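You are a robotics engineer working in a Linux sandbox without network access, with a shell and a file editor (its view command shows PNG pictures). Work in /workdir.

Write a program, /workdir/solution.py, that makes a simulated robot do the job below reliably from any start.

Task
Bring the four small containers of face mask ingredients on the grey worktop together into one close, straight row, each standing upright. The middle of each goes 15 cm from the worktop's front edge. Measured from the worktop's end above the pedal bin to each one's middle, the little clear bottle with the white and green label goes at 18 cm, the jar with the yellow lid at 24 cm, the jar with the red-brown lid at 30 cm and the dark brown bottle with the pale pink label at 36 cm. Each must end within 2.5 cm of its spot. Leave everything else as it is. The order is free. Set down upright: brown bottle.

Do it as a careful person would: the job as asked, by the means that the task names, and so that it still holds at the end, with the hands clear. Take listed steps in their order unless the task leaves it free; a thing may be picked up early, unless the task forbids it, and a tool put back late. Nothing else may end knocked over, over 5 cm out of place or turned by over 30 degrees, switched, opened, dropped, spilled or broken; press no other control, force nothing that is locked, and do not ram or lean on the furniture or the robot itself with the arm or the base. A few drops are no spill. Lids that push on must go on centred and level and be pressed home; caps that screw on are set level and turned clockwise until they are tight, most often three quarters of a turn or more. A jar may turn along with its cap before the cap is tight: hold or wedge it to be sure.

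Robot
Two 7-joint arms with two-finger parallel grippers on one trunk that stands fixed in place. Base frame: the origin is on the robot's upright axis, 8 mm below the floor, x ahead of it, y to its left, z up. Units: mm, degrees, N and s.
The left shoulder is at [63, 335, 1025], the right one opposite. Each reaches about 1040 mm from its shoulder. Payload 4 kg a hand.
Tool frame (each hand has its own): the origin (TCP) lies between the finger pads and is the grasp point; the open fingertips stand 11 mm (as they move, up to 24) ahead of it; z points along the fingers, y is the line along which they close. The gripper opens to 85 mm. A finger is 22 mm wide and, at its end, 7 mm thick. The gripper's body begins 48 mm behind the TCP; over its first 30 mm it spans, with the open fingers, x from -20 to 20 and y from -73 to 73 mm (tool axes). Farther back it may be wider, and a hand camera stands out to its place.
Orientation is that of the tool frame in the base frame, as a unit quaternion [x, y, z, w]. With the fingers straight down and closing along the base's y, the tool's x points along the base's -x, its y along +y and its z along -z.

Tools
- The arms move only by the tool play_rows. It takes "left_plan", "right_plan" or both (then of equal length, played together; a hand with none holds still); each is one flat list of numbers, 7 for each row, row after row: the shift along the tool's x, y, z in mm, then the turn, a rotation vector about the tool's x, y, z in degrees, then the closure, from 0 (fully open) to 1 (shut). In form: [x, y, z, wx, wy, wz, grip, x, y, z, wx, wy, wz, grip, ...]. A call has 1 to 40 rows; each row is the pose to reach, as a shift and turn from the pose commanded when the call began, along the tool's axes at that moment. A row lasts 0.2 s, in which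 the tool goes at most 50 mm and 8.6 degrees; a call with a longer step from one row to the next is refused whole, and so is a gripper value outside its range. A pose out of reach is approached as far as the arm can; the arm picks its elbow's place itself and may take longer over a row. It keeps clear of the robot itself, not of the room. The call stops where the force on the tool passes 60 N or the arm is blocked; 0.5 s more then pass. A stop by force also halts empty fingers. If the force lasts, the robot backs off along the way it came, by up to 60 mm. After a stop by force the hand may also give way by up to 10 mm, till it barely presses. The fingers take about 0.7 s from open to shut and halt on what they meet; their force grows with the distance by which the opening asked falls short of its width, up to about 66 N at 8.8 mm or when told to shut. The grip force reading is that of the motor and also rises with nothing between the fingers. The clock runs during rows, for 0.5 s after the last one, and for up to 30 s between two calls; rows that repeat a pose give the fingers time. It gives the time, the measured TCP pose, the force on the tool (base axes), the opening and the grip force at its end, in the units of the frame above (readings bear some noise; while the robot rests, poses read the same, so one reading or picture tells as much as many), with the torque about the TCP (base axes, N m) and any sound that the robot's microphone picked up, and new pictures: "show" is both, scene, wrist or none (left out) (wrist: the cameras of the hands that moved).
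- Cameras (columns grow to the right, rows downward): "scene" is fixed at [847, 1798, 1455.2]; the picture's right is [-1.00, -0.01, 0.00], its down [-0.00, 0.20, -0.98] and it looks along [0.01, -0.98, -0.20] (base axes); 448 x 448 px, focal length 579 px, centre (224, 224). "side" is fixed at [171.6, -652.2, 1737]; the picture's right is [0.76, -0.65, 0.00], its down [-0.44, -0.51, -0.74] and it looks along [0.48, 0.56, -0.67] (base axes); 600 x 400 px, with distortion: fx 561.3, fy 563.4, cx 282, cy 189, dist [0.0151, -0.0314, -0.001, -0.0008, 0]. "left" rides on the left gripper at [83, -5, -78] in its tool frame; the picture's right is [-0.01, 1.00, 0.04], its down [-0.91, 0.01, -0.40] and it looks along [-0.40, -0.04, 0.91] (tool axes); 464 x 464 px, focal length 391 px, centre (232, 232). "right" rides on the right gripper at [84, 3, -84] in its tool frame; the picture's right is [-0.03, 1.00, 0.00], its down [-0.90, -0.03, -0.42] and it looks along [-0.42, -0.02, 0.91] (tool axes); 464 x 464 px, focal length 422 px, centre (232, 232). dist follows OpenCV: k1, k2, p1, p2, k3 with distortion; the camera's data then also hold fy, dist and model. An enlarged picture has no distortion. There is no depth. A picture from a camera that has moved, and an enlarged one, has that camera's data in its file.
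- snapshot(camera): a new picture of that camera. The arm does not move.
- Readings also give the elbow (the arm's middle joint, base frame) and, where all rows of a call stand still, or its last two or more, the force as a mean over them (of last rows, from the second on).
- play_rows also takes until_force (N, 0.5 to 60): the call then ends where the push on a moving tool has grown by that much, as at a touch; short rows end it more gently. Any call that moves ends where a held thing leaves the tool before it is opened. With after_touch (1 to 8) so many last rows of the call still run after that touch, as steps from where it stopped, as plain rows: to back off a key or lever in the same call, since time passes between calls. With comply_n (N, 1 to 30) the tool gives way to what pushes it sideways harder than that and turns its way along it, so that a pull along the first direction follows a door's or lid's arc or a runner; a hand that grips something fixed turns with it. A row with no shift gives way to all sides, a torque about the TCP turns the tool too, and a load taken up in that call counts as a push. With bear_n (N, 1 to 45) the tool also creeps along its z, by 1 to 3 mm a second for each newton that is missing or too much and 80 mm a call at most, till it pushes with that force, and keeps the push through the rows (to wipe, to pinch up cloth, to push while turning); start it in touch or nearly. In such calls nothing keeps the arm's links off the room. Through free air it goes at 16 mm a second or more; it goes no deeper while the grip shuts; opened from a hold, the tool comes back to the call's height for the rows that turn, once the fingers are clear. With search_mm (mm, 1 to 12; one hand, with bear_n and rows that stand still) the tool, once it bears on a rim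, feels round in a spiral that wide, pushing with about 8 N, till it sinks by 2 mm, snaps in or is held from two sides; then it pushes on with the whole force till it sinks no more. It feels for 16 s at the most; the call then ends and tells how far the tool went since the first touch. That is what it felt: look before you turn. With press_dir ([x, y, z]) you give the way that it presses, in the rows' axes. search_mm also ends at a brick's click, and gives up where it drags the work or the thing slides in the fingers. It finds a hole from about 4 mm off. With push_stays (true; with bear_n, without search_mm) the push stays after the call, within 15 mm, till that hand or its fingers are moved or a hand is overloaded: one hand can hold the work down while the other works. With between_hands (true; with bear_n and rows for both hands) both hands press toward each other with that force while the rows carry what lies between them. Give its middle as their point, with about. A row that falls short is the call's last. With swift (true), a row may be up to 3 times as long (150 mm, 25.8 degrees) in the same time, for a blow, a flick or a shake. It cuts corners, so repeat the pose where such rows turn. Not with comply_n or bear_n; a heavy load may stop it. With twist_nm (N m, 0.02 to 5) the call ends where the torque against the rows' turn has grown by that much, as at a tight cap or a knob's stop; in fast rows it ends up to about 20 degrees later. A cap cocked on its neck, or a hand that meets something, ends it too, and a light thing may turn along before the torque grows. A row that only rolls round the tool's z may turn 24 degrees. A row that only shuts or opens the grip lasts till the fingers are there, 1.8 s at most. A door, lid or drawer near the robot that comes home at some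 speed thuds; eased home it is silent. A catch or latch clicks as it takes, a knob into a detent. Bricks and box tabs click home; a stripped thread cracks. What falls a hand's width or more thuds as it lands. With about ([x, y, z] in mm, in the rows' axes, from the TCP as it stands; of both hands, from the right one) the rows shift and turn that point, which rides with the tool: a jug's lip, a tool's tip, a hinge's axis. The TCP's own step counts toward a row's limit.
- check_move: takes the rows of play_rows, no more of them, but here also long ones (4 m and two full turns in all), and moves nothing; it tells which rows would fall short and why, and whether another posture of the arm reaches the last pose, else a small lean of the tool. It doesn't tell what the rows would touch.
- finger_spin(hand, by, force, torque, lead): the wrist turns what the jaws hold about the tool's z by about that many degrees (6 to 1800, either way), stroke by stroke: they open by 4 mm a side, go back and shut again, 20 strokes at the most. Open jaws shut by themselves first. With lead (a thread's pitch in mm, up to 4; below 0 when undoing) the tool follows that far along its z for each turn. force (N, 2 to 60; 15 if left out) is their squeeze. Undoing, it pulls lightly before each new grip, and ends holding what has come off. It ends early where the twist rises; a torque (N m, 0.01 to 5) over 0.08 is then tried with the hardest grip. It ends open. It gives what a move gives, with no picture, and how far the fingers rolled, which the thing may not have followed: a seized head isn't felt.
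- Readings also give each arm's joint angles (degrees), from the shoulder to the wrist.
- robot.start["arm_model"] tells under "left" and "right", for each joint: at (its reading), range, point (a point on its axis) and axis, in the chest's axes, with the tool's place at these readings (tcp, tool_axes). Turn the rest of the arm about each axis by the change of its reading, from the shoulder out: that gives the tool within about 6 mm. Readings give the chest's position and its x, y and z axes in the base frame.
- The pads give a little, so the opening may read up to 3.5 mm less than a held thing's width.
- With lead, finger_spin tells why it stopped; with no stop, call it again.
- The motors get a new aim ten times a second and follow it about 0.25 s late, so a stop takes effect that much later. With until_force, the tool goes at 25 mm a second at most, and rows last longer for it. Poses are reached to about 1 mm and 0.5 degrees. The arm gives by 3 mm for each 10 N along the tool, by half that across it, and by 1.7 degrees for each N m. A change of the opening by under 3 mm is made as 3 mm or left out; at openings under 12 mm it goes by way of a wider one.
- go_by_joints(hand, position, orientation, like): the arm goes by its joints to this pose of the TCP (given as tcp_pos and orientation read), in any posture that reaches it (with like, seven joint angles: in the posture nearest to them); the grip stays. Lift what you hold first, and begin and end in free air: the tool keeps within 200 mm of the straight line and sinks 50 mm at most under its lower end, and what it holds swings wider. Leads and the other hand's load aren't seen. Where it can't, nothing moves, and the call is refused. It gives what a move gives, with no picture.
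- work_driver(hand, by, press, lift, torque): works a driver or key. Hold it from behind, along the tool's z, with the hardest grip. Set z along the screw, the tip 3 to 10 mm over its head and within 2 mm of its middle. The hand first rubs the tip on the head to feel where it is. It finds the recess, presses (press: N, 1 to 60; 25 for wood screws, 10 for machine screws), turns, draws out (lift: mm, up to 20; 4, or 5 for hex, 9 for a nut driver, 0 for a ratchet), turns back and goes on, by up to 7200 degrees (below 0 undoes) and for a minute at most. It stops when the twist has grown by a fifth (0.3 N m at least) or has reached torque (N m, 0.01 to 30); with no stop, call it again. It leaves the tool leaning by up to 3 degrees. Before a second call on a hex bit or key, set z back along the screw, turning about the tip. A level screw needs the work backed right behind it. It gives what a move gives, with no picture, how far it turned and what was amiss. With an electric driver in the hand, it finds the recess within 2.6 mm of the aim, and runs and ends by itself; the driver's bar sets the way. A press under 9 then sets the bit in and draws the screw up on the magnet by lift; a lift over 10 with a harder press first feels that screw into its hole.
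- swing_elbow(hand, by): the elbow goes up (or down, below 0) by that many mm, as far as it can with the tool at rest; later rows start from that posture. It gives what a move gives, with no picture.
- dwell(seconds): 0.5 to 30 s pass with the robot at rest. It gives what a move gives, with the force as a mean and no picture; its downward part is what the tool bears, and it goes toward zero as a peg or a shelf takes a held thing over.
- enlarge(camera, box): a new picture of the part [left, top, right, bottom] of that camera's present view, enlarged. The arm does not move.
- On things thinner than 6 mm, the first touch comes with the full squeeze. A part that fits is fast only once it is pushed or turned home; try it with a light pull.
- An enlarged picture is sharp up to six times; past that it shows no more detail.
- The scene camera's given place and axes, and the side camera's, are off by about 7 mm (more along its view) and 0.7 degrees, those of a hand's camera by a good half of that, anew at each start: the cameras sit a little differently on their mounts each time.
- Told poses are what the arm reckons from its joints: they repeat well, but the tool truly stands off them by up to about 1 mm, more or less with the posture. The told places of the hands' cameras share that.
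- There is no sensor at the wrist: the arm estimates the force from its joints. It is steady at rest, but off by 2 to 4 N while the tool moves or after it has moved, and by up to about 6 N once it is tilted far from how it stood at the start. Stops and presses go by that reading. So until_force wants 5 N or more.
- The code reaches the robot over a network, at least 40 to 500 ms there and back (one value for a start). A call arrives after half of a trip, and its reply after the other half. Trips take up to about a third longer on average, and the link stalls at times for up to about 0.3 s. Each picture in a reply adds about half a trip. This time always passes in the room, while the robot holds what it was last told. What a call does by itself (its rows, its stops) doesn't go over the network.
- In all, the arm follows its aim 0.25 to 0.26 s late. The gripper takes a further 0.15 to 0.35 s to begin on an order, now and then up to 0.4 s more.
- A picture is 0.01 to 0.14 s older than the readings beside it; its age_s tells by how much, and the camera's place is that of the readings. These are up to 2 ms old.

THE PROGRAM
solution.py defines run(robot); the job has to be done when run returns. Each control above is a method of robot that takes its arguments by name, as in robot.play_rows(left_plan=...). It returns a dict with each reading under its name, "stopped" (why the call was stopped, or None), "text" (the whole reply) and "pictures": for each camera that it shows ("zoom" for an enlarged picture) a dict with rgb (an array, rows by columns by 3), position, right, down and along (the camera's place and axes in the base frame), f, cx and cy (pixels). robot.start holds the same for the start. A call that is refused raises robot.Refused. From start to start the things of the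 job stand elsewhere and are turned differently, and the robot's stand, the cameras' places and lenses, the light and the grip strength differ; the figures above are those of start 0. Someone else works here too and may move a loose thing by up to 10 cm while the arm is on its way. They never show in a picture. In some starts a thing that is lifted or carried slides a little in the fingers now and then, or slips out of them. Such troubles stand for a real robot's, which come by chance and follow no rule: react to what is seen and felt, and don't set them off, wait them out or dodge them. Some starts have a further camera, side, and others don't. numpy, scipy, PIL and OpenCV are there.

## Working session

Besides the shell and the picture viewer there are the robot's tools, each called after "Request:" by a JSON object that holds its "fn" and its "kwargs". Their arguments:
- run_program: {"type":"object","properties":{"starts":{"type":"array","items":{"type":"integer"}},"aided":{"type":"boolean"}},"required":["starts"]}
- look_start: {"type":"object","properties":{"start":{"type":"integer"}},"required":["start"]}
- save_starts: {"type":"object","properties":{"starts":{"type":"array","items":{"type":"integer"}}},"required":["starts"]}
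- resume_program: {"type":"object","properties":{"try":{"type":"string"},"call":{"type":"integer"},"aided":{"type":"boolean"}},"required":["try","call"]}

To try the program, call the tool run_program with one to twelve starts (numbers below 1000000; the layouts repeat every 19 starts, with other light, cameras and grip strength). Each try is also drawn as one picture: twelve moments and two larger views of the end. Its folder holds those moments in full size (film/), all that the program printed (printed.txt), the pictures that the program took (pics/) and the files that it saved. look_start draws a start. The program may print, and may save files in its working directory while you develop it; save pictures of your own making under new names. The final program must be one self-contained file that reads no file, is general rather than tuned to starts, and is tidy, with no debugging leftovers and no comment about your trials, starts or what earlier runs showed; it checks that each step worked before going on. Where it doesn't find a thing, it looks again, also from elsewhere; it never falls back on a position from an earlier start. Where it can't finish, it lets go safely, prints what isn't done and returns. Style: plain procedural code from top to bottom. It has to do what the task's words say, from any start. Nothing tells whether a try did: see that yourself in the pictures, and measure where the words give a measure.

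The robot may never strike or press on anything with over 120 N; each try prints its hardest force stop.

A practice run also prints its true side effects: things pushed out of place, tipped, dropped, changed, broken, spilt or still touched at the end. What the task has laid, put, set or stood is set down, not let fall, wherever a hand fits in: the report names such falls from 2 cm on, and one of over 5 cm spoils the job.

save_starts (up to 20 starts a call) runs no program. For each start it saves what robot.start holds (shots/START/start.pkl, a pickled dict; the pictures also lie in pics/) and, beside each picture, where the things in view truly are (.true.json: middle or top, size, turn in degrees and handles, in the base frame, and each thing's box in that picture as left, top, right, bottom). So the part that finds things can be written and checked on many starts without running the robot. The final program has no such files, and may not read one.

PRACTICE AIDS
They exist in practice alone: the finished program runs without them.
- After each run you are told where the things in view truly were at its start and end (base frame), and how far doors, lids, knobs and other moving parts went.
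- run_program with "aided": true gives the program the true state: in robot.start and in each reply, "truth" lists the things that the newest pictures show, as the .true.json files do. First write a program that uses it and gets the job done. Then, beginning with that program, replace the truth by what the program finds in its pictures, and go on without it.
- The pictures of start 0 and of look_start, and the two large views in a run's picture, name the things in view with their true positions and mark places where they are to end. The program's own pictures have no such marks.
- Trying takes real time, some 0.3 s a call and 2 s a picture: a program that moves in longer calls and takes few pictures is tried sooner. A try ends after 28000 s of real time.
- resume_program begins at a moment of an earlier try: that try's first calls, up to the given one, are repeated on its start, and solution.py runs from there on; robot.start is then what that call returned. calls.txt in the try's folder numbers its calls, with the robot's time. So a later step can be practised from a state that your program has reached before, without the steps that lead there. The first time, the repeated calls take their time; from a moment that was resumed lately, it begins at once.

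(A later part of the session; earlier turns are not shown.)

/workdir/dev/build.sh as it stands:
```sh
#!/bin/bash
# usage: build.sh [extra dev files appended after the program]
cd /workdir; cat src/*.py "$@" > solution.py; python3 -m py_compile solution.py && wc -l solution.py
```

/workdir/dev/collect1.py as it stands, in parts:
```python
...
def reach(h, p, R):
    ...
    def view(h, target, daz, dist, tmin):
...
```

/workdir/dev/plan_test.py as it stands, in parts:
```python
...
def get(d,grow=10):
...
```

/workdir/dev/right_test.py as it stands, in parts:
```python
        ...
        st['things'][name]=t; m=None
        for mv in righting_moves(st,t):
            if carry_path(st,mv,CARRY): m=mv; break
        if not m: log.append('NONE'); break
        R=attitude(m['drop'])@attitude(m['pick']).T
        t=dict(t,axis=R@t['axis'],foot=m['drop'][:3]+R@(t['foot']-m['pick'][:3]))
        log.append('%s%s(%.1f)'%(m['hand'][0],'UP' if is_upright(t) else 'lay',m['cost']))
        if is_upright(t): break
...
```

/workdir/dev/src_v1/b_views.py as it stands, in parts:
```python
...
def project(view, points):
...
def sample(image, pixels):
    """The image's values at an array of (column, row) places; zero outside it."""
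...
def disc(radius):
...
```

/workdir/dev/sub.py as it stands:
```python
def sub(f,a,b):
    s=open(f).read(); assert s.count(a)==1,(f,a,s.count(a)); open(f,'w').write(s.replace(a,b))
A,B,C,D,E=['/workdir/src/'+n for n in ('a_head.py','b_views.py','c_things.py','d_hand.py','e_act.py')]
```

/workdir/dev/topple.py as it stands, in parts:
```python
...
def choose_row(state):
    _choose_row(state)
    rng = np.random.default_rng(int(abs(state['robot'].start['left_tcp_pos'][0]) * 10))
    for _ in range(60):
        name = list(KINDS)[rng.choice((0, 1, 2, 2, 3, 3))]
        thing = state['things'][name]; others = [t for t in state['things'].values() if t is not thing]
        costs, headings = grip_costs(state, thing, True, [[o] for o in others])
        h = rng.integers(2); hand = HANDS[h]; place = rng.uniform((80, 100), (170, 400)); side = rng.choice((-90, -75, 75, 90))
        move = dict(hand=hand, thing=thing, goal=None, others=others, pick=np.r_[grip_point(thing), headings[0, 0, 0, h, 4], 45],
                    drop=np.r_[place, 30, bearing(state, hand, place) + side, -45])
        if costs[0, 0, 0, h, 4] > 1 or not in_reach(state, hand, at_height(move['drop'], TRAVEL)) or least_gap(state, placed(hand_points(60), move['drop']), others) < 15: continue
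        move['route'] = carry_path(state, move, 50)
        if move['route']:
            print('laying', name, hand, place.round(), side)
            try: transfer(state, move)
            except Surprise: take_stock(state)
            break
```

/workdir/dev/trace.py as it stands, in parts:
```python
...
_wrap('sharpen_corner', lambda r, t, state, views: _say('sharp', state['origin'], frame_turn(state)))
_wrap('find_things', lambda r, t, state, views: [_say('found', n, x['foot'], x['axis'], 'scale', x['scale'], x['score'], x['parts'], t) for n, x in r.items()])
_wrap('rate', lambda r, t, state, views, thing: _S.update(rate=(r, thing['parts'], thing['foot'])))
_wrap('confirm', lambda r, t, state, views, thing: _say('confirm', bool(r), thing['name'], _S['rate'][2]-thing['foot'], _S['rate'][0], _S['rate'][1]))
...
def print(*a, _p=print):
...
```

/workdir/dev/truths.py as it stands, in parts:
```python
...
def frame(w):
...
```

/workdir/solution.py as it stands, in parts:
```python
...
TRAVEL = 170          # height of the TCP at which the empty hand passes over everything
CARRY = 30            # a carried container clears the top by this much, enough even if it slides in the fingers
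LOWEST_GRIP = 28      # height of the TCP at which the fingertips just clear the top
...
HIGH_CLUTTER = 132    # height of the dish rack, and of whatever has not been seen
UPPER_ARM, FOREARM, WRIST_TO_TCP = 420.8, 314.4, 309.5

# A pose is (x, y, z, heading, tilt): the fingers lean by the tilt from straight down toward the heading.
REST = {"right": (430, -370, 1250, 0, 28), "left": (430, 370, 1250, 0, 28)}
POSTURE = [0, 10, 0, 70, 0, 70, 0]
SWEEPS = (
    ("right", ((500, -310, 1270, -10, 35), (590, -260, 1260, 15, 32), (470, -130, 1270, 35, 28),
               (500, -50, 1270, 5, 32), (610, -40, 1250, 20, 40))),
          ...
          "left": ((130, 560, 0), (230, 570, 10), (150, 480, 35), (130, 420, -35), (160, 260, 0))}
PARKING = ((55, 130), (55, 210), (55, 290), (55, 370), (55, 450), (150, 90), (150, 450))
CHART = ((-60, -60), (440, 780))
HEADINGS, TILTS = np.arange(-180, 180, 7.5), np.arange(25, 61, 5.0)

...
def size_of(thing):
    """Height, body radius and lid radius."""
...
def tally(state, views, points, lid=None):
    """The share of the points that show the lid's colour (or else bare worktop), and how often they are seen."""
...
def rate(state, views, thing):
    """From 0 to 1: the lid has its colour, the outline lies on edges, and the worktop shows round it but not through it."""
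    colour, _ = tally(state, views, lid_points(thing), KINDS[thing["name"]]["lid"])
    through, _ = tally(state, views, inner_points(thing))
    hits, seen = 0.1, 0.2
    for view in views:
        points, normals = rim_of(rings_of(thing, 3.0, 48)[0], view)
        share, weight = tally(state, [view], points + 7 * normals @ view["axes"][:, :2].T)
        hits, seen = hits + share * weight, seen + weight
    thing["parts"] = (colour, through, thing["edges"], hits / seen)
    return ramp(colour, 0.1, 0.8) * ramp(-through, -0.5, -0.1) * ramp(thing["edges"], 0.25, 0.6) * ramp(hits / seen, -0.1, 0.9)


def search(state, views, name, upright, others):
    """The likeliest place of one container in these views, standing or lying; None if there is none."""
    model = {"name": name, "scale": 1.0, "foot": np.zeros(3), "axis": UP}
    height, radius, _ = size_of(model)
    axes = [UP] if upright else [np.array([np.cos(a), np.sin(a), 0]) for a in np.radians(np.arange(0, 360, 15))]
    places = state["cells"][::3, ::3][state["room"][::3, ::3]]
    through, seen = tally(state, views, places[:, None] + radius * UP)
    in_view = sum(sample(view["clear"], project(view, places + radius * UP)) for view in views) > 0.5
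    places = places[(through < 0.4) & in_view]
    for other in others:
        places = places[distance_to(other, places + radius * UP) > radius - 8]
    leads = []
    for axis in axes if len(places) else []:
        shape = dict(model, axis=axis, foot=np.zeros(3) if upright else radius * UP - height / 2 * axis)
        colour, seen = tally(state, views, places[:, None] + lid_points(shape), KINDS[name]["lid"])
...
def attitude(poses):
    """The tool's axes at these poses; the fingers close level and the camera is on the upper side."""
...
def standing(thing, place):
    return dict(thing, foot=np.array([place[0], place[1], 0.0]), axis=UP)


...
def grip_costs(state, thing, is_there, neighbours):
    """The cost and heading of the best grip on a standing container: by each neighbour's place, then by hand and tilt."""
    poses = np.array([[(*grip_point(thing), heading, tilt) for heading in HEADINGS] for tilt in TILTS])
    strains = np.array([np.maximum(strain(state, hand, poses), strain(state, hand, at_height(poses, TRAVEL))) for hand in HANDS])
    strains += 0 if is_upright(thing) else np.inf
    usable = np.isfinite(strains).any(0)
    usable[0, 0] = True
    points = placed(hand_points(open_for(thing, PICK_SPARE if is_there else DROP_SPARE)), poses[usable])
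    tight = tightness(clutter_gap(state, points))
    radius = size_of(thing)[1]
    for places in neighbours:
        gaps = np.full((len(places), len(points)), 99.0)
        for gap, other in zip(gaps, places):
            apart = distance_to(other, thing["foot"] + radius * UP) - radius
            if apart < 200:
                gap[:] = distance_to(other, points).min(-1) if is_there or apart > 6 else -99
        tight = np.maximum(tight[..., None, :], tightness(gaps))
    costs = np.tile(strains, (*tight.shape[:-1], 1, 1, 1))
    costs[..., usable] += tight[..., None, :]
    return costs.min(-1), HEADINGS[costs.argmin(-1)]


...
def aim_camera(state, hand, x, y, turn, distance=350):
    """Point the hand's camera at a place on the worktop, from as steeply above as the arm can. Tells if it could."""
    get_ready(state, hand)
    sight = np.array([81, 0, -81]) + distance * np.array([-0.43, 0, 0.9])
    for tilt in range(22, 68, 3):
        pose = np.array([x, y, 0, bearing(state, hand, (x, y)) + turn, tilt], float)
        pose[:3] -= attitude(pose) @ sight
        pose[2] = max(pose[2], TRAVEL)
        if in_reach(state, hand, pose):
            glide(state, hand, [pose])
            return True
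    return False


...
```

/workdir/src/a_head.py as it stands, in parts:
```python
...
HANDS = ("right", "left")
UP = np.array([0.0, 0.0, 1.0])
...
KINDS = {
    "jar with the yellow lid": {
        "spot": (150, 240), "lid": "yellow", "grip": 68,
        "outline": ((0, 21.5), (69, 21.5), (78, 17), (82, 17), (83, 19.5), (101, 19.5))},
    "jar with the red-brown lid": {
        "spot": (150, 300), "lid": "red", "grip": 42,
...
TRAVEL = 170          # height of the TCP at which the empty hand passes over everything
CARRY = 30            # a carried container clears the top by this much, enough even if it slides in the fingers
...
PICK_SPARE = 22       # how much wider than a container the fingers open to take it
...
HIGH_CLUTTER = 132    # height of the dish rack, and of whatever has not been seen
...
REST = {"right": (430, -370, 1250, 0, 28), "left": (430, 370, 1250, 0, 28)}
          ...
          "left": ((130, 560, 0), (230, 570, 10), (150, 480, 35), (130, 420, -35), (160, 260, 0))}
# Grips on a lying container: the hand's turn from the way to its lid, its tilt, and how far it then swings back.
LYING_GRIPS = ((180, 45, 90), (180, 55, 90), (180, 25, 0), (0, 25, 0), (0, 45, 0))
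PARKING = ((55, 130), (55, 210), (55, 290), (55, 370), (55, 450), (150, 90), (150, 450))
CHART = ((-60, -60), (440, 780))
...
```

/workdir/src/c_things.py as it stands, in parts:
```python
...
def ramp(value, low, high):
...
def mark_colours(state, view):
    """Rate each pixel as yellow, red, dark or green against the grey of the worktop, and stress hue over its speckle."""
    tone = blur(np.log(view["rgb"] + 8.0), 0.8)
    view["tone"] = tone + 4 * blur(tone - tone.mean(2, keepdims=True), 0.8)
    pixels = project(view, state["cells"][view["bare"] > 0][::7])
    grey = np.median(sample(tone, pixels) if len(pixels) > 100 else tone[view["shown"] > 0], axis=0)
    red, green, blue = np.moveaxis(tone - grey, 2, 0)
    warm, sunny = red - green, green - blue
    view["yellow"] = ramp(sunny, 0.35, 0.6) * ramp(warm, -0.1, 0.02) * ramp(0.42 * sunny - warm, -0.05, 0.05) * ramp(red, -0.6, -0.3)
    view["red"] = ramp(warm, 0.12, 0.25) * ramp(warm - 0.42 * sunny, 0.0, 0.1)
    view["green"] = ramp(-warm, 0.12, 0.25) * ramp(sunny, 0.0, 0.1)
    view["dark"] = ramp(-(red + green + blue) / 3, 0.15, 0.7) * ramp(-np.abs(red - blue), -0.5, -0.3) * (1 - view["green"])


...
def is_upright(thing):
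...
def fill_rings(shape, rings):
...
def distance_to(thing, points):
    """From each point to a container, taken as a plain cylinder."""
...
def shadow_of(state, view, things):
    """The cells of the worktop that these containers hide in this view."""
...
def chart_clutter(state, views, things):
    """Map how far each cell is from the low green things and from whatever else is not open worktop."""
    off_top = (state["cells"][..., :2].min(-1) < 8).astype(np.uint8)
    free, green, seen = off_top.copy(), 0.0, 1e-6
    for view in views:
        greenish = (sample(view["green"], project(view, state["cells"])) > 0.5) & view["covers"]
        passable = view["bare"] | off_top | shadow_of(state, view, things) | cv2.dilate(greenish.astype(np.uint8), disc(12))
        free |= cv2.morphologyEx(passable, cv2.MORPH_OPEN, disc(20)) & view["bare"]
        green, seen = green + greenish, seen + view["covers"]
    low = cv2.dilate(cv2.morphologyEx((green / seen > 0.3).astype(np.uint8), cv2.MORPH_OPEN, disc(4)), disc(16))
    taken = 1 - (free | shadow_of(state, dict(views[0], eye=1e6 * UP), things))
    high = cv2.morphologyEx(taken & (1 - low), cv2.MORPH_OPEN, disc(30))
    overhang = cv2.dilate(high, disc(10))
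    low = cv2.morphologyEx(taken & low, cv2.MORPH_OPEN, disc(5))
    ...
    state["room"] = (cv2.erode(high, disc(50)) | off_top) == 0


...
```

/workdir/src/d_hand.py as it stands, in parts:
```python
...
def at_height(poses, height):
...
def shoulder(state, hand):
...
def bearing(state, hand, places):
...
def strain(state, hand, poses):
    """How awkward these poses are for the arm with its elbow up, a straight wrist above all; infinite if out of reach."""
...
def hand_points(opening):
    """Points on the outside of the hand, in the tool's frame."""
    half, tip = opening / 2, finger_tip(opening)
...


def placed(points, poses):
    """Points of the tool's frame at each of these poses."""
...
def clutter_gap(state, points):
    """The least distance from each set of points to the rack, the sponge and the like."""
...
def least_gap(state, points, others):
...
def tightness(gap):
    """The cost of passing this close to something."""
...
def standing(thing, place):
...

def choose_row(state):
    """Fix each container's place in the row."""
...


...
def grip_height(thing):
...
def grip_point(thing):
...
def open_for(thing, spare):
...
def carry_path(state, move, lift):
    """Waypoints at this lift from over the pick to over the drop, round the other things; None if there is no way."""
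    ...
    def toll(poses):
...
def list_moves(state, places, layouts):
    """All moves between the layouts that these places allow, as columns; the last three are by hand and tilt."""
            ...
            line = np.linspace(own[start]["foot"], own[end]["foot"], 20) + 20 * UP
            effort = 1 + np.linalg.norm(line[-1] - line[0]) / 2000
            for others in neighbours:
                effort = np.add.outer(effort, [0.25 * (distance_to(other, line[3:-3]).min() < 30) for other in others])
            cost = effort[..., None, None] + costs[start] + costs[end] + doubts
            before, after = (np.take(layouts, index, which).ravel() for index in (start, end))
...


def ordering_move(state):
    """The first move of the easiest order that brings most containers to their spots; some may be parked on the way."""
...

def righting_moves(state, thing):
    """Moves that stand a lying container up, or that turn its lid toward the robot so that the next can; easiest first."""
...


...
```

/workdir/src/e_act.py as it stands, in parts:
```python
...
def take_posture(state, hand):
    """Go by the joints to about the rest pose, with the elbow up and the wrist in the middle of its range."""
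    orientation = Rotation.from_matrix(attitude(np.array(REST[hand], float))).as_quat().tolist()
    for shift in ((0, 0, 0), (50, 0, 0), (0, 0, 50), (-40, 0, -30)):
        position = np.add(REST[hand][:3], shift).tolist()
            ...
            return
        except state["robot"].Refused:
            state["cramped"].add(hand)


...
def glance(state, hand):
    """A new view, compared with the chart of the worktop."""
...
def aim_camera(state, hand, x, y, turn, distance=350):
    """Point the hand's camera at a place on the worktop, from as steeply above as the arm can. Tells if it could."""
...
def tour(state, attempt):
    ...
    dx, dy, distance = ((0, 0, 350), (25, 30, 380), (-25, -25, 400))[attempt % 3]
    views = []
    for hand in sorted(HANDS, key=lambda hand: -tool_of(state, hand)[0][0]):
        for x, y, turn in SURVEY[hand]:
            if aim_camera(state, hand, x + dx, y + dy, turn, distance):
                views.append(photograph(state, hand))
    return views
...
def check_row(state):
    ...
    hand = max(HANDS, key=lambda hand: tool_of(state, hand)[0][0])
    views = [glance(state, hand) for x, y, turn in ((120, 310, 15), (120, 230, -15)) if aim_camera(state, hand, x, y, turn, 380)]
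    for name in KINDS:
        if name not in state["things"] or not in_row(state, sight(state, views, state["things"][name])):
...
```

```bash
cd /workdir && cat > dev/sites.py <<'EOF'
exec(open('/workdir/dev/plan_test.py').read().split("if __name__")[0])
for d in sys.argv[1:]:
    st=get(d,0); print(d,[t['foot'][:2].round().tolist() for t in st['things'].values()])
    for hand in HANDS:
        print(' ',hand,shoulder(st,hand))
        for tilt in (45,55):
          for side in (-90,90):
            out=''
            for x in (75,120):
              for y in range(50,480,40):
                P=np.array([[x,y,z,bearing(st,hand,(x,y))+side,t] for z,t in ((92,tilt),(92,0),(92,-20),(62,tilt-90),(170,tilt-90))])
                ok=np.isfinite(strain(st,hand,P)); g=clutter_gap(st,placed(hand_points(64),P)).min()
                out+=' %4s'%(int(g) if ok.all() else '~'+''.join(map(str,np.flatnonzero(~ok)[:3])))
              out+=' |'
            print('   ',tilt,'%3d'%side,out)
EOF
python3 dev/sites.py runs/013_start8008 runs/015_start4 runs/015_start11
```

```text
runs/013_start8008 [[155.0, 302.0], [62.0, 431.0], [135.0, 80.0], [71.0, 31.0]]
  right [ -93.4 -367.6  121. ]
    45 -90   -10  -10  -10  -10  -10   ~4 ~012 ~012 ~012 ~012 ~012 |  -10  -10  -10  -10  -10   ~4 ~012 ~012 ~012 ~012 ~012 |
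    45  90    18   17   25   20   13   ~4 ~012 ~012 ~012 ~012 ~012 |  -10  -10   -4  -10  -10   ~4 ~012 ~012 ~012 ~012 ~012 |
    55 -90   -10  -10    3   -7  -10   ~4 ~012 ~012 ~012 ~012 ~012 |  -10  -10  -10  -10  -10  ~04 ~012 ~012 ~012 ~012 ~012 |
    55  90    13   11   16   15    8   ~4 ~012 ~012 ~012 ~012 ~012 |  -10  -10  -10  -10  -10  ~04 ~012 ~012 ~012 ~012 ~012 |
  left [-585.    84.6  121. ]
    45 -90  ~012 ~012 ~012 ~012 ~012 ~012 ~012 ~012 ~012 ~012 ~012 | ~012 ~012 ~012 ~012 ~012 ~012 ~012 ~012 ~012 ~012 ~012 |
    45  90  ~012 ~012 ~012 ~012 ~012 ~012 ~012 ~012 ~012 ~012 ~012 | ~012 ~012 ~012 ~012 ~012 ~012 ~012 ~012 ~012 ~012 ~012 |
    55 -90  ~012 ~012 ~012 ~012 ~012 ~012 ~012 ~012 ~012 ~012 ~012 | ~012 ~012 ~012 ~012 ~012 ~012 ~012 ~012 ~012 ~012 ~012 |
    55  90  ~012 ~012 ~012 ~012 ~012 ~012 ~012 ~012 ~012 ~012 ~012 | ~012 ~012 ~012 ~012 ~012 ~012 ~012 ~012 ~012 ~012 ~012 |
runs/015_start4 [[221.0, 386.0], [117.0, 470.0], [240.0, 111.0], [127.0, 70.0]]
  right [-484.6 -137.7  123.2]
    45 -90    99   99   99   ~4 ~012 ~012 ~012 ~012 ~012 ~012 ~012 |   ~4   ~4 ~012 ~012 ~012 ~012 ~012 ~012 ~012 ~012 ~012 |
    45  90    99   99   99   ~4 ~012 ~012 ~012 ~012 ~012 ~012 ~012 |   ~4   ~4 ~012 ~012 ~012 ~012 ~012 ~012 ~012 ~012 ~012 |
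    55 -90    99   99   99   ~4 ~012 ~012 ~012 ~012 ~012 ~012 ~012 |   ~4   ~4 ~012 ~012 ~012 ~012 ~012 ~012 ~012 ~012 ~012 |
    55  90    99   99   99   ~4 ~012 ~012 ~012 ~012 ~012 ~012 ~012 |   ~4   ~4 ~012 ~012 ~012 ~012 ~012 ~012 ~012 ~012 ~012 |
  left [-541.1  527.8  123.2]
    45 -90  ~012 ~012 ~012 ~012 ~012 ~012 ~012   ~4   ~4   ~4   68 | ~012 ~012 ~012 ~012 ~012 ~012 ~012 ~012 ~012 ~012 ~012 |
    45  90  ~012 ~012 ~012 ~012 ~012 ~012 ~012   ~4   ~4   ~4   39 | ~012 ~012 ~012 ~012 ~012 ~012 ~012 ~012 ~012 ~012 ~012 |
    55 -90  ~012 ~012 ~012 ~012 ~012 ~012 ~012   ~4   ~4   ~4   46 | ~012 ~012 ~012 ~012 ~012 ~012 ~012 ~012 ~012 ~012 ~012 |
    55  90  ~012 ~012 ~012 ~012 ~012 ~012 ~012   ~4   ~4   ~4   53 | ~012 ~012 ~012 ~012 ~012 ~012 ~012 ~012 ~012 ~012 ~012 |
runs/015_start11 [[185.0, 337.0], [62.0, 502.0], [163.0, 56.0], [72.0, 102.0]]
  right [ -92.2 -429.6  111.9]
    45 -90    73   32    1   ~4 ~012 ~012 ~012 ~012 ~012 ~012 ~012 |   54   27  -10   ~4 ~012 ~012 ~012 ~012 ~012 ~012 ~012 |
    45  90    86   62   49   ~4 ~012 ~012 ~012 ~012 ~012 ~012 ~012 |   54   34   22   ~4 ~012 ~012 ~012 ~012 ~012 ~012 ~012 |
    55 -90    74   37   20   ~4 ~012 ~012 ~012 ~012 ~012 ~012 ~012 |   59   27    1   ~4 ~012 ~012 ~012 ~012 ~012 ~012 ~012 |
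    55  90    81   50   32   ~4 ~012 ~012 ~012 ~012 ~012 ~012 ~012 |   51   28   15   ~4 ~012 ~012 ~012 ~012 ~012 ~012 ~012 |
  left [-513.5   88.7  111.9]
    45 -90    99   99   99   97   90   87   ~4   ~4  ~04 ~012 ~012 |   ~4   ~4   ~4   ~4   ~4 ~024 ~012 ~012 ~012 ~012 ~012 |
    45  90    99   99   99   97   90   87   ~4   ~4  ~04 ~012 ~012 |   ~4   ~4   ~4   ~4   ~4 ~024 ~012 ~012 ~012 ~012 ~012 |
    55 -90    99   99   99   97   92   90   ~4   ~4  ~04 ~012 ~012 |   ~4   ~4   ~4   ~4   ~4 ~024 ~012 ~012 ~012 ~012 ~012 |
    55  90    99   99   99   97   88   86   ~4   ~4  ~04 ~012 ~012 |   ~4   ~4   ~4   ~4   ~4 ~024 ~012 ~012 ~012 ~012 ~012 |
```

```bash
cd /workdir && python3 - <<'EOF'
exec(open('/workdir/dev/sub.py').read())
s=open(D).read()
a=s.index('def righting_moves')
s=s[:a]+'''def effort(state, hand, thing, poses):
    """The cost of holding a lying container at these poses, coming from above."""
    awkward = strain(state, hand, np.vstack([poses, at_height(poses[0], TRAVEL)])).max()
    if np.isinf(awkward):
        return awkward
    points = placed(hand_points(open_for(thing, PICK_SPARE)), np.array(poses))
    return awkward + tightness(least_gap(state, points, others_than(state, thing)).min())


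def swing_sites(state, thing):
    """Where a hand has the reach and the room to swing back by a right angle: (cost, hand, last pose), easiest first."""
    sites = []
    for hand, x, y, side in itertools.product(HANDS, (55, 85, 120), range(60, 500, 35), (-90, 90)):
        poses = [np.array([x, y, grip_height(thing), bearing(state, hand, (x, y)) + side, tilt]) for tilt in (-45, 0, 45)]
        sites.append((effort(state, hand, thing, poses) + 40 / min(x, y), hand, poses[0]))
    return sorted((site for site in sites if np.isfinite(site[0])), key=lambda site: site[0])[:6]


def standing_up(state, thing):
    """Ways to stand a lying container up, taken from its lid's end: (cost, hand, pick, drop)."""
    pick = np.r_[grip_point(thing), np.degrees(np.arctan2(-thing["axis"][1], -thing["axis"][0])), 45]
    return [(cost + effort(state, hand, thing, [pick]), hand, pick, site) for cost, hand, site in swing_sites(state, thing)]


def laying_ready(state, thing):
    """Ways to lay a lying container where and how the next move can stand it up: (cost, hand, pick, drop)."""
    ways, sites = [], swing_sites(state, thing)
    for hand, turn, tilt in itertools.product(HANDS, (0, 180), (10, 25, 40, 55)):
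        pick = np.r_[grip_point(thing), np.degrees(np.arctan2(-thing["axis"][1], -thing["axis"][0])) + turn, tilt]
        taking = effort(state, hand, thing, [pick])
        for (cost, next_hand, site), side in itertools.product(sites if np.isfinite(taking) else [], range(-90, 91, 45)):
            drop = np.r_[site[:2], pick[2], bearing(state, hand, site) + side, tilt]
            retaking = min(effort(state, next_hand, thing, [np.r_[drop[:3], drop[3] - turn, 45]]), 5)
            ways.append((cost + taking + effort(state, hand, thing, [drop]) + retaking, hand, pick, drop))
    return ways


def righting_move(state, ways_for):
    """The easiest of these ways that has a clear route, for any container that lies; None if there is none."""
    for thing in state["things"].values():
        ways = ways_for(state, thing) if state["rightings"] < 7 and not is_upright(thing) else []
        for cost, hand, pick, drop in sorted(ways, key=lambda way: way[0])[:10]:
            move = {"hand": hand, "thing": thing, "goal": None, "others": others_than(state, thing), "pick": pick, "drop": drop}
            move["route"] = np.isfinite(cost) and carry_path(state, move, CARRY)
            if move["route"]:
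                state["rightings"] += 1
                return move
    return None


def next_move(state):
    """What to move next, with its route: round the other things, and over them only if it must be. None if nothing."""
    move = righting_move(state, standing_up) or ordering_move(state) or righting_move(state, laying_ready)
    if move and not move["route"]:
        move["route"] = carry_path(state, move, 80) or carry_path(state, move, HIGH_CLUTTER + 10)
    return move
'''
open(D,'w').write(s)
sub(A,'''# Grips on a lying container: the hand's turn from the way to its lid, its tilt, and how far it then swings back.
LYING_GRIPS = ((180, 45, 90), (180, 55, 90), (180, 25, 0), (0, 25, 0), (0, 45, 0))
''','')
sub(D,'''def choose_row(state):''','''def others_than(state, thing):
    return [other for name, other in state["things"].items() if name != thing["name"]]


def choose_row(state):''')
s=open(D).read()
s=s.replace("            effort = 1 +","            length = 1 +").replace("effort = np.add.outer(effort,","length = np.add.outer(length,").replace("cost = effort[..., None, None]","cost = length[..., None, None]")
open(D,'w').write(s)
sub('dev/right_test.py','''        for mv in righting_moves(st,t):
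            if carry_path(st,mv,CARRY): m=mv; break
''','''        t0=time.time(); m=righting_move(st,standing_up)
        if not m:
            for n,o in st['things'].items():
                g=standing(o,st['row'][n])
                if n!=name and distance_to(t,g['foot']+20*UP)>45: st['things'][n]=g
            m=righting_move(st,standing_up) or righting_move(st,laying_ready)
''')
sub('dev/right_test.py',"m['cost']","time.time()-t0")
EOF
for s in 015_start2 015_start4 015_start11 015_start13 013_start8008 014_start2021; do timeout 550 python3 dev/right_test.py runs/$s > dev/rt_$s.txt 2>&1 & done; wait; cat dev/rt_*.txt
```

```text
tart8008 oil  [ 63. 229.] -10 llay(1.8) rUP(0.9)
tart8008 spic [ 72. 346.] 44 rlay(2.8) llay(3.4) rUP(0.8)
tart8008 spic [122. 228.] 85 rlay(1.3) rUP(0.3)
tart8008 spic [ 90. 313.] 138 llay(2.5) rUP(1.1)
tart8008 rose [ 92. 182.] 171 rUP(0.3)
tart8008 rose [158.  72.] 240 llay(7.2) rUP(1.2)
tart8008 turm [ 63. 318.] 264 rlay(3.9) rUP(0.5)
tart8008 rose [151. 145.] 332 NONE
tart2021 oil  [ 63. 229.] -10 llay(1.2) rUP(0.9)
tart2021 spic [ 72. 346.] 44 llay(3.9) rUP(0.8)
tart2021 spic [122. 228.] 85 rlay(1.4) rUP(0.3)
tart2021 spic [ 90. 313.] 138 llay(2.6) rUP(0.2)
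tart2021 rose [ 92. 182.] 171 rUP(0.2)
tart2021 rose [132. 244.] 240 rlay(12.5) rUP(0.2)
tart2021 spic [149. 206.] 251 rlay(1.4) rUP(0.2)
tart2021 oil  [ 79. 306.] 298 NONE
_start11 oil  [162. 287.] -10 NONE
_start11 spic [111. 247.] 28 llay(3.4) rUP(1.0)
_start11 turm [ 66. 213.] 99 lUP(1.7)
_start11 spic [110. 289.] 135 lUP(0.4)
_start11 spic [ 90. 313.] 198 lUP(0.4)
_start11 rose [186. 176.] 232 llay(15.2) lUP(1.3)
_start11 spic [132. 244.] 285 rlay(2.9) lUP(0.5)
_start11 turm [ 54. 336.] 325 llay(0.7) rUP(0.1)
_start13 oil  [162. 287.] -10 NONE
_start13 spic [111. 247.] 28 llay(4.0) rUP(0.4)
_start13 turm [ 66. 213.] 99 llay(6.5) rUP(1.2)
_start13 spic [110. 289.] 135 lUP(0.3)
_start13 spic [ 90. 313.] 198 lUP(0.3)
_start13 rose [186. 176.] 232 rlay(5.5) lUP(0.3)
_start13 spic [132. 244.] 285 llay(2.2) rUP(1.0)
_start13 turm [ 54. 336.] 325 rlay(3.1) rUP(0.3)
5_start2 oil  [162. 287.] -10 NONE
5_start2 spic [111. 247.] 28 llay(3.6) rUP(1.0)
5_start2 turm [ 66. 213.] 99 rlay(2.2) rUP(0.4)
5_start2 spic [110. 289.] 135 rlay(4.6) rUP(0.3)
5_start2 spic [ 90. 313.] 198 llay(14.1) lUP(0.5)
5_start2 rose [186. 176.] 232 rlay(0.9) lUP(0.3)
5_start2 spic [132. 244.] 285 rUP(0.1)
5_start2 turm [ 54. 336.] 325 llay(0.3) rUP(0.3)
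5_start4 oil  [162. 287.] -10 NONE
5_start4 spic [111. 247.] 28 llay(3.2) rUP(0.2)
5_start4 turm [ 66. 213.] 99 llay(9.4) rUP(1.1)
5_start4 spic [110. 289.] 135 NONE
5_start4 spic [ 90. 313.] 198 lUP(0.2)
5_start4 rose [186. 176.] 232 rlay(1.7) lUP(1.2)
5_start4 spic [132. 244.] 285 llay(1.7) rUP(0.8)
5_start4 turm [ 54. 336.] 325 llay(2.3) rUP(0.2)
```

```bash
cd /workdir && python3 - <<'EOF'
exec(open('/workdir/dev/sub.py').read())
sub(D,"righting_move(state, standing_up) or ordering_move(state) or righting_move(state, laying_ready)","righting_move(state, standing_up) or righting_move(state, laying_ready) or ordering_move(state)")
sub('dev/right_test.py',"t0=time.time(); m=righting_move(st,standing_up)","t0=time.time(); m=righting_move(st,standing_up) or righting_move(st,laying_ready)")
EOF
for s in 015_start2 015_start4 015_start11 015_start13 013_start8008 014_start2021; do timeout 550 python3 dev/right_test.py runs/$s > dev/rt_$s.txt 2>&1 & done; wait; cat dev/rt_*.txt | grep -c UP; cat dev/rt_*.txt | grep -v UP;  cat dev/rt_*.txt | grep "lay.*lay"
sed -i 's/for _ in range(60)/for _ in range(300)/; s/rng.uniform((80, 100), (170, 400))/rng.uniform((60, 100), (170, 450))/' dev/topple.py; bash dev/build.sh dev/trace.py dev/topple.py
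```

```text
46
tart2021 oil  [ 79. 306.] 298 NONE
_start11 oil  [162. 287.] -10 NONE
1315 solution.py
```

Request:
{"fn": "run_program", "kwargs": {"starts": [2,9,13,16], "aided": true}}

```text
start 2: the program ran to its end; ended at 444 s after 201 calls; force stops 0; side effects: none; picture: runs/016_start2/film.png
truly, at the start (base frame, mm): oil dropper bottle middle [515.0, -163.0, 942.0], turned -45.0 degrees; right sink unit worktop top [895.0, -56.0, 902.0], turned -135.0 degrees; spice jar middle [852.0, 53.0, 952.0], turned -51.0 degrees; turmeric jar middle [791.0, 126.0, 938.0], turned -45.0 degrees; rose water bottle middle [546.0, -228.0, 953.0], turned 90.0 degrees; lid middle [515.0, -163.0, 976.0], turned -45.0 degrees; lid middle [546.0, -228.0, 998.0], turned 90.0 degrees
truly, at the end (base frame, mm): oil dropper bottle middle [616.0, -110.0, 942.0], turned 1.0 degrees; right sink unit worktop top [895.0, -56.0, 902.0], turned -135.0 degrees; spice jar middle [659.0, -68.0, 952.0], turned -5.0 degrees; turmeric jar middle [702.0, -26.0, 938.0], turned -45.0 degrees; rose water bottle middle [745.0, 17.0, 953.0], turned 97.0 degrees; lid middle [616.0, -110.0, 976.0], turned 1.0 degrees
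truly, parts that move: right sink unit cupboard door turns from 0 (shut) to 94 (open) degrees: 0 at the start, 0 to 0 on the way, 0 at the end
laying clear bottle right [ 64. 145.] 90
Done: the jar with the yellow lid stands 0 mm from its spot.
Done: the jar with the red-brown lid stands 0 mm from its spot.
Done: the brown bottle stands 1 mm from its spot.
Done: the clear bottle stands 0 mm from its spot.

start 9: the program ran to its end; ended at 466 s after 216 calls; force stops 0; side effects: none; picture: runs/016_start9/film.png
truly, at the start (base frame, mm): oil dropper bottle middle [462.0, -189.0, 941.0], turned -48.0 degrees; right sink unit worktop top [908.0, -109.0, 901.0], turned -138.0 degrees; spice jar middle [720.0, -70.0, 951.0], turned 136.0 degrees; turmeric jar middle [753.0, 85.0, 938.0], turned -48.0 degrees; rose water bottle middle [541.0, -204.0, 953.0], turned -78.0 degrees; lid middle [462.0, -189.0, 976.0], turned -48.0 degrees; lid middle [541.0, -204.0, 998.0], turned -78.0 degrees; lid middle [720.0, -70.0, 996.0], turned 136.0 degrees; lid middle [753.0, 85.0, 970.0], turned -48.0 degrees
truly, at the end (base frame, mm): oil dropper bottle middle [621.0, -143.0, 941.0], turned -78.0 degrees; right sink unit worktop top [908.0, -109.0, 901.0], turned -138.0 degrees; spice jar middle [667.0, -103.0, 951.0], turned 142.0 degrees; turmeric jar middle [713.0, -63.0, 938.0], turned 20.0 degrees; rose water bottle middle [756.0, -24.0, 953.0], turned -95.0 degrees; lid middle [621.0, -143.0, 976.0], turned -78.0 degrees; lid middle [667.0, -103.0, 996.0], turned 142.0 degrees
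truly, parts that move: right sink unit cupboard door turns from 0 (shut) to 94 (open) degrees: 0 at the start, 0 to 0 on the way, 0 at the end
laying brown bottle right [101. 178.] 90
Done: the jar with the yellow lid stands 6 mm from its spot.
Done: the jar with the red-brown lid stands 5 mm from its spot.
Done: the brown bottle stands 5 mm from its spot.
Done: the clear bottle stands 7 mm from its spot.

start 13: the program ran to its end; ended at 451 s after 199 calls; force stops 0; side effects: none; picture: runs/016_start13/film.png
truly, at the start (base frame, mm): oil dropper bottle middle [636.0, -178.0, 942.0], turned 6.0 degrees; right sink unit worktop top [839.0, 167.0, 902.0], turned -84.0 degrees; spice jar middle [669.0, 196.0, 952.0], turned -25.0 degrees; turmeric jar middle [585.0, 219.0, 938.0], turned 6.0 degrees; rose water bottle middle [718.0, -174.0, 953.0], turned -29.0 degrees; lid middle [585.0, 219.0, 971.0], turned 6.0 degrees; lid middle [669.0, 196.0, 996.0], turned -25.0 degrees; yellow sponge middle [643.0, 319.0, 918.0]; lid middle [636.0, -178.0, 976.0], turned 6.0 degrees
truly, at the end (base frame, mm): oil dropper bottle middle [704.0, -83.0, 942.0], turned 51.0 degrees; right sink unit worktop top [839.0, 167.0, 902.0], turned -84.0 degrees; spice jar middle [699.0, -24.0, 952.0], turned 58.0 degrees; turmeric jar middle [692.0, 36.0, 938.0], turned 40.0 degrees; rose water bottle middle [687.0, 96.0, 953.0], turned -7.0 degrees; yellow sponge middle [643.0, 319.0, 918.0]; lid middle [687.0, 96.0, 998.0], turned -7.0 degrees
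laying jar with the red-brown lid left [106. 416.] -90
Done: the jar with the yellow lid stands 1 mm from its spot.
Done: the jar with the red-brown lid stands 1 mm from its spot.
Done: the brown bottle stands 1 mm from its spot.
Done: the clear bottle stands 1 mm from its spot.

start 16: the program ran to its end; ended at 298 s after 128 calls; force stops 0; side effects: none; picture: runs/016_start16/film.png
truly, at the start (base frame, mm): oil dropper bottle middle [666.0, -185.0, 957.0], turned 6.0 degrees; right sink unit worktop top [870.0, 134.0, 917.0], turned -84.0 degrees; spice jar middle [747.0, 213.0, 967.0], turned -109.0 degrees; turmeric jar middle [611.0, 212.0, 953.0], turned 6.0 degrees; rose water bottle middle [798.0, -250.0, 968.0], turned 42.0 degrees; lid middle [611.0, 212.0, 986.0], turned 6.0 degrees; lid middle [747.0, 213.0, 1011.0], turned -109.0 degrees; yellow sponge middle [718.0, 341.0, 933.0]; lid middle [666.0, -185.0, 991.0], turned 6.0 degrees
truly, at the end (base frame, mm): oil dropper bottle middle [736.0, -117.0, 957.0], turned 15.0 degrees; right sink unit worktop top [870.0, 134.0, 917.0], turned -84.0 degrees; spice jar middle [731.0, -59.0, 967.0], turned -155.0 degrees; turmeric jar middle [724.0, 1.0, 953.0], turned -16.0 degrees; rose water bottle middle [717.0, 60.0, 968.0], turned 13.0 degrees; yellow sponge middle [718.0, 341.0, 933.0]
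truly, parts that move: left sink unit cupboard door turns from 0 (shut) to 94 (open) degrees: 0 at the start, 0 to 0 on the way, 0 at the end
Done: the jar with the yellow lid stands 1 mm from its spot.
Done: the jar with the red-brown lid stands 1 mm from its spot.
Done: the brown bottle stands 0 mm from its spot.
Done: the clear bottle stands 1 mm from its spot.
```

```bash
cd /workdir && python3 - <<'EOF'
exec(open('/workdir/dev/sub.py').read())
sub(C,'''    thing["parts"] = (colour, through, thing["edges"], hits / seen)
''','')
sub(C,'''    through, seen = tally(state, views, places[:, None] + radius * UP)''','''    through, _ = tally(state, views, places[:, None] + radius * UP)''')
sub('dev/trace.py',"x['parts']","x['edges']"); sub('dev/trace.py',"thing['parts']","thing['edges']")
sub(D,'''    strains = np.array([np.maximum(strain(state, hand, poses), strain(state, hand, at_height(poses, TRAVEL))) for hand in HANDS])
    strains += 0 if is_upright(thing) else np.inf
''','''    strains = np.array([strain(state, hand, np.array([poses, at_height(poses, TRAVEL)])).max(0) for hand in HANDS])
    radius = size_of(thing)[1]
    has_room = is_there or clutter_gap(state, thing["foot"][None]) > radius
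    strains += 0 if has_room and is_upright(thing) else np.inf
''')
sub(D,'''    tight = tightness(clutter_gap(state, points))
    radius = size_of(thing)[1]
''','''    tight = tightness(clutter_gap(state, points))
''')
sub(D,"return dict(thing, foot=np.array([place[0]","return dict(thing, foot=np.array([place[0]")
sub(E,'''    sight = np.array([81, 0, -81]) + distance * np.array([-0.43, 0, 0.9])
''','''    target = np.add(CAMERA_PLACE, np.multiply(distance, CAMERA_AXIS))
''')
sub(E,"attitude(pose) @ sight","attitude(pose) @ target")
sub(A,'''UPPER_ARM, FOREARM, WRIST_TO_TCP = 420.8, 314.4, 309.5
''','''UPPER_ARM, FOREARM, WRIST_TO_TCP = 420.8, 314.4, 309.5
CAMERA_PLACE, CAMERA_AXIS = (81, 0, -81), (-0.43, 0, 0.9)   # in the tool's frame, near enough for aiming
''')
sub(A,'''POSTURE = [0, 10, 0, 70, 0, 70, 0]
SWEEPS = (''','''POSTURE = [0, 10, 0, 70, 0, 70, 0]
# Poses in the base frame from which the worktop is sought, one sweep after the other till its corner is seen.
SWEEPS = (''')
sub(A,'''PARKING = (''','''# Places where a container may wait while it is in another's way.
PARKING = (''')
sub(A,'''CHART = ((-60, -60), (440, 780))
HEADINGS''','''# The corners of the area that is charted, and the grips that are weighed.
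CHART = ((-60, -60), (440, 780))
HEADINGS''')
sub(A,'''CARRY = 30            # a carried container clears the top by this much, enough even if it slides in the fingers''','''CARRY = 30            # a carried container clears the top by this much''')
EOF
bash dev/build.sh; python3 -m pyflakes solution.py; awk 'length>120{print FILENAME":"FNR": "length" "$0}' src/*.py
```

```text
1251 solution.py
src/a_head.py:56: 123     ("right", ((560, -450, 1270, -10, 40), (680, -330, 1250, 0, 45), (700, -150, 1250, 10, 45), (420, -220, 1280, 0, 20))),
src/b_views.py:214: 139             step = (sample(image, inner) - sample(image, outer)) * (sample(view["shown"], inner) * sample(view["shown"], outer))[..., None]
src/c_things.py:10: 121     """Rate each pixel as yellow, red, dark or green against the grey of the worktop, and stress hue over its speckle."""
src/c_things.py:17: 133     view["yellow"] = ramp(sunny, 0.35, 0.6) * ramp(warm, -0.1, 0.02) * ramp(0.42 * sunny - warm, -0.05, 0.05) * ramp(red, -0.6, -0.3)
src/c_things.py:20: 123     view["dark"] = ramp(-(red + green + blue) / 3, 0.15, 0.7) * ramp(-np.abs(red - blue), -0.5, -0.3) * (1 - view["green"])
src/c_things.py:41: 125     rings = thing["foot"] + levels[:, None, None] * thing["axis"] + np.interp(levels, heights, radii)[:, None, None] * facing
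src/c_things.py:69: 122     in_lid = (rings[:, 0] - thing["foot"]) @ thing["axis"] > KINDS[thing["name"]]["outline"][-2][0] * thing["scale"] - 0.1
src/c_things.py:145: 124     """From 0 to 1: the lid has its colour, the outline lies on edges, and the worktop shows round it but not through it."""
src/c_things.py:153: 127     return ramp(colour, 0.1, 0.8) * ramp(-through, -0.5, -0.1) * ramp(thing["edges"], 0.25, 0.6) * ramp(hits / seen, -0.1, 0.9)
src/c_things.py:206: 123             view["clear"] = view["clear"] * (1 - cv2.dilate(fill_rings(view["grey"].shape, project(view, rings)), disc(3)))
src/c_things.py:230: 124         passable = view["bare"] | off_top | shadow_of(state, view, things) | cv2.dilate(greenish.astype(np.uint8), disc(12))
src/d_hand.py:44: 122     """How awkward these poses are for the arm with its elbow up, a straight wrist above all; infinite if out of reach."""
src/d_hand.py:79: 126     points = [(39 * np.cos(angle), 39 * np.sin(angle), z) for angle in np.linspace(0, np.pi, 9) for z in range(-280, -99, 18)]
src/d_hand.py:108: 123     """Poses along the waypoints, at most this many mm and degrees apart, closer at both ends for a soft start and stop."""
src/d_hand.py:115: 122     return np.column_stack([np.interp(np.cumsum(pace) / pace.sum() * marks[-1], marks, column) for column in waypoints.T])
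src/d_hand.py:169: 121             if np.linalg.norm(leg[1] - leg[0]) * toll(np.linspace(*leg, 40)).mean() <= to_go[corners[-1]] - to_go[ahead]:
src/d_hand.py:202: 122     """The cost and heading of the best grip on a standing container: by each neighbour's place, then by hand and tilt."""
src/d_hand.py:258: 126     before, after, mover, costs, picks, drops = list_moves(state, places, np.arange(len(scenes)).reshape([*map(len, places)]))
src/d_hand.py:294: 121     """Where a hand has the reach and the room to swing back by a right angle: (cost, hand, last pose), easiest first."""
src/d_hand.py:297: 122         poses = [np.array([x, y, grip_height(thing), bearing(state, hand, (x, y)) + side, tilt]) for tilt in (-45, 0, 45)]
src/d_hand.py:305: 124     return [(cost + effort(state, hand, thing, [pick]), hand, pick, site) for cost, hand, site in swing_sites(state, thing)]
src/d_hand.py:314: 121         for (cost, next_hand, site), side in itertools.product(sites if np.isfinite(taking) else [], range(-90, 91, 45)):
src/d_hand.py:326: 128             move = {"hand": hand, "thing": thing, "goal": None, "others": others_than(state, thing), "pick": pick, "drop": drop}
src/e_act.py:89: 127             state["reading"] = state["robot"].go_by_joints(hand=hand, position=position, orientation=orientation, like=POSTURE)
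src/e_act.py:97: 122     """Take the other hand out of the way, and untwist this arm if it fell short or its elbow or wrist has swung round."""
src/e_act.py:224: 129     views = [glance(state, hand) for x, y, turn in ((120, 310, 15), (120, 230, -15)) if aim_camera(state, hand, x, y, turn, 380)]
python3.13: No module named pyflakes
```

```bash
cd /workdir && python3 - <<'EOF'
exec(open('/workdir/dev/sub.py').read())
sub(A,'(700, -150, 1250, 10, 45), (420, -220, 1280, 0, 20))),','(700, -150, 1250, 10, 45),\n               (420, -220, 1280, 0, 20))),')
sub(B,'''            step = (sample(image, inner) - sample(image, outer)) * (sample(view["shown"], inner) * sample(view["shown"], outer))[..., None]
''','''            shown = sample(view["shown"], inner) * sample(view["shown"], outer)
            step = (sample(image, inner) - sample(image, outer)) * shown[..., None]
''')
sub(C,'''"""Rate each pixel as yellow, red, dark or green against the grey of the worktop, and stress hue over its speckle."""''','''"""Rate each pixel as yellow, red, dark or green against the worktop's grey, and stress hue over its speckle."""''')
sub(C,'''    warm, sunny = red - green, green - blue
    view["yellow"] = ramp(sunny, 0.35, 0.6) * ramp(warm, -0.1, 0.02) * ramp(0.42 * sunny - warm, -0.05, 0.05) * ramp(red, -0.6, -0.3)
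    view["red"] = ramp(warm, 0.12, 0.25) * ramp(warm - 0.42 * sunny, 0.0, 0.1)
''','''    warm, sunny, light = red - green, green - blue, (red + green + blue) / 3
    rusty = warm - 0.42 * sunny
    view["yellow"] = ramp(sunny, 0.35, 0.6) * ramp(warm, -0.1, 0.02) * ramp(-rusty, -0.05, 0.05) * ramp(red, -0.6, -0.3)
    view["red"] = ramp(warm, 0.12, 0.25) * ramp(rusty, 0.0, 0.1)
''')
sub(C,'ramp(-(red + green + blue) / 3, 0.15, 0.7)','ramp(-light, 0.15, 0.7)')
sub(C,'''    rings = thing["foot"] + levels[:, None, None] * thing["axis"] + np.interp(levels, heights, radii)[:, None, None] * facing
    return rings, facing
''','''    middles = thing["foot"] + levels[:, None, None] * thing["axis"]
    return middles + np.interp(levels, heights, radii)[:, None, None] * facing, facing
''')
sub(C,'''    in_lid = (rings[:, 0] - thing["foot"]) @ thing["axis"] > KINDS[thing["name"]]["outline"][-2][0] * thing["scale"] - 0.1
''','''    lid_begins = KINDS[thing["name"]]["outline"][-2][0] * thing["scale"]
    in_lid = (rings[:, 0] - thing["foot"]) @ thing["axis"] > lid_begins - 0.1
''')
sub(C,'''the outline lies on edges, and the worktop shows round it but not through it."""''','''the outline lies on edges, and the top shows round it, not through it."""''')
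sub(C,'''    return ramp(colour, 0.1, 0.8) * ramp(-through, -0.5, -0.1) * ramp(thing["edges"], 0.25, 0.6) * ramp(hits / seen, -0.1, 0.9)
''','''    solid = ramp(-through, -0.5, -0.1) * ramp(hits / seen, -0.1, 0.9)
    return ramp(colour, 0.1, 0.8) * ramp(thing["edges"], 0.25, 0.6) * solid
''')
sub(C,'''            view["clear"] = view["clear"] * (1 - cv2.dilate(fill_rings(view["grey"].shape, project(view, rings)), disc(3)))
''','''            covered = cv2.dilate(fill_rings(view["grey"].shape, project(view, rings)), disc(3))
            view["clear"] = view["clear"] * (1 - covered)
''')
sub(C,'''        greenish = (sample(view["green"], project(view, state["cells"])) > 0.5) & view["covers"]
        passable = view["bare"] | off_top | shadow_of(state, view, things) | cv2.dilate(greenish.astype(np.uint8), disc(12))
''','''        greenish = ((sample(view["green"], project(view, state["cells"])) > 0.5) & view["covers"]).astype(np.uint8)
        passable = view["bare"] | off_top | shadow_of(state, view, things) | cv2.dilate(greenish, disc(12))
''')
sub(D,'''"""How awkward these poses are for the arm with its elbow up, a straight wrist above all; infinite if out of reach."""''','''"""How awkward these poses are with the elbow up, a straight wrist above all; infinite if out of reach."""''')
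sub(D,'''[(39 * np.cos(angle), 39 * np.sin(angle), z) for angle in np.linspace(0, np.pi, 9) for z in range(-280, -99, 18)]''','''[(39 * np.cos(a), 39 * np.sin(a), z) for a in np.linspace(0, np.pi, 9) for z in range(-280, -99, 18)]''')
sub(D,'''"""Points on the outside of the hand, in the tool's frame."""''','''"""Points on the outside of the hand and of the round wrist behind it, in the tool's frame."""''')
sub(D,'''closer at both ends for a soft start and stop."""''','''closer for a soft start and stop."""''')
sub(D,'''    return np.column_stack([np.interp(np.cumsum(pace) / pace.sum() * marks[-1], marks, column) for column in waypoints.T])
''','''    reached = np.cumsum(pace) / pace.sum() * marks[-1]
    return np.column_stack([np.interp(reached, marks, column) for column in waypoints.T])
''')
sub(D,'''            if np.linalg.norm(leg[1] - leg[0]) * toll(np.linspace(*leg, 40)).mean() <= to_go[corners[-1]] - to_go[ahead]:
''','''            short_cut = np.linalg.norm(leg[1] - leg[0]) * toll(np.linspace(*leg, 40)).mean()
            if short_cut <= to_go[corners[-1]] - to_go[ahead]:
''')
sub(D,'''on a standing container: by each neighbour's place, then by hand and tilt."""''','''on a standing container, by each neighbour's place, hand and tilt."""''')
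sub(D,'''    before, after, mover, costs, picks, drops = list_moves(state, places, np.arange(len(scenes)).reshape([*map(len, places)]))
''','''    layouts = np.arange(len(scenes)).reshape([len(own) for own in places])
    before, after, mover, costs, picks, drops = list_moves(state, places, layouts)
''')
sub(D,'''"""Where a hand has the reach and the room to swing back by a right angle: (cost, hand, last pose), easiest first."""''','''"""Where a hand has the most reach and room to swing back by a right angle: (cost, hand, last pose)."""''')
sub(D,'''        poses = [np.array([x, y, grip_height(thing), bearing(state, hand, (x, y)) + side, tilt]) for tilt in (-45, 0, 45)]
''','''        poses = [np.r_[x, y, grip_height(thing), bearing(state, hand, (x, y)) + side, tilt] for tilt in (-45, 0, 45)]
''')
sub(D,'''    return [(cost + effort(state, hand, thing, [pick]), hand, pick, site) for cost, hand, site in swing_sites(state, thing)]
''','''    return [(cost + effort(state, hand, thing, [pick]), hand, pick, site)
            for cost, hand, site in swing_sites(state, thing)]
''')
sub(D,'''        for (cost, next_hand, site), side in itertools.product(sites if np.isfinite(taking) else [], range(-90, 91, 45)):
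''','''        if np.isinf(taking):
            continue
        for (cost, next_hand, site), side in itertools.product(sites, range(-90, 91, 45)):
''')
sub(D,'''            move = {"hand": hand, "thing": thing, "goal": None, "others": others_than(state, thing), "pick": pick, "drop": drop}
''','''            move = {"hand": hand, "thing": thing, "goal": None, "others": others_than(state, thing),
                    "pick": pick, "drop": drop}
''')
sub(E,'''    orientation = Rotation.from_matrix(attitude(np.array(REST[hand], float))).as_quat().tolist()
''','''    robot = state["robot"]
    orientation = Rotation.from_matrix(attitude(np.array(REST[hand], float))).as_quat().tolist()
''')
sub(E,'''state["reading"] = state["robot"].go_by_joints(''','''state["reading"] = robot.go_by_joints(''')
sub(E,'''        except state["robot"].Refused:
''','''        except robot.Refused:
''')
sub(E,'''untwist this arm if it fell short or its elbow or wrist has swung round."""''','''untwist this arm if it fell short or a joint has swung round."""''')
sub(E,'''    views = [glance(state, hand) for x, y, turn in ((120, 310, 15), (120, 230, -15)) if aim_camera(state, hand, x, y, turn, 380)]
''','''    views = []
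    for x, y, turn in ((120, 310, 15), (120, 230, -15)):
        if aim_camera(state, hand, x, y, turn, 380):
            views.append(glance(state, hand))
''')
EOF
bash dev/build.sh; awk 'length>120{print FILENAME":"FNR": "length}' src/*.py; python3 dev/plan_test.py runs/013_start15; python3 - <<'EOF'
import random
random.seed(7)
L=list(range(19)); 
for k in range(3):
    random.shuffle(L); print([19*random.randrange(200,50000)+l for l in L], L)
EOF
```

```text
1268 solution.py
runs/013_start15
   spic l tilt 30 lift 30 gaps [22. 26. 31.] [106, 450, 83] [55, 210, -7] 6.0s
   rose r tilt 35 lift 30 gaps [19. 13. 20.] [240, 83, 82] [162, 120, 82] [150, 360, 68] 5.6s
   turm l tilt 30 lift 30 gaps [23. 12. 19.] [61, 517, 45] [78, 315, 45] [150, 300, 75] 5.4s
   spic r tilt 30 lift 30 gaps [29. 18. 22.] [55, 210, 82] [150, 240, 82] 5.2s
   oil  r tilt 30 lift 30 gaps [86. 18. 20.] [72, 116, 98] [150, 180, 82] 5.3s
[116747, 689949, 532417, 77404, 707890, 157953, 281786, 789035, 785061, 729742, 80831, 722413, 732914, 497737, 65546, 279073, 61800, 696943, 169623] [11, 2, 18, 17, 7, 6, 16, 3, 0, 9, 5, 14, 8, 13, 15, 1, 12, 4, 10]
[621942, 851018, 665888, 536221, 394969, 583551, 732936, 568087, 454025, 377057, 313138, 227644, 874171, 307755, 105726, 719072, 377670, 657774, 620302] [15, 8, 14, 3, 16, 4, 11, 6, 1, 2, 18, 5, 0, 12, 10, 17, 7, 13, 9]
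[743904, 622253, 725889, 571850, 89426, 120336, 339925, 594130, 871745, 830780, 84725, 79361, 914234, 877269, 389318, 809604, 723446, 852065, 558713] [16, 3, 13, 7, 12, 9, 15, 0, 6, 5, 4, 17, 11, 1, 8, 14, 2, 10, 18]
```

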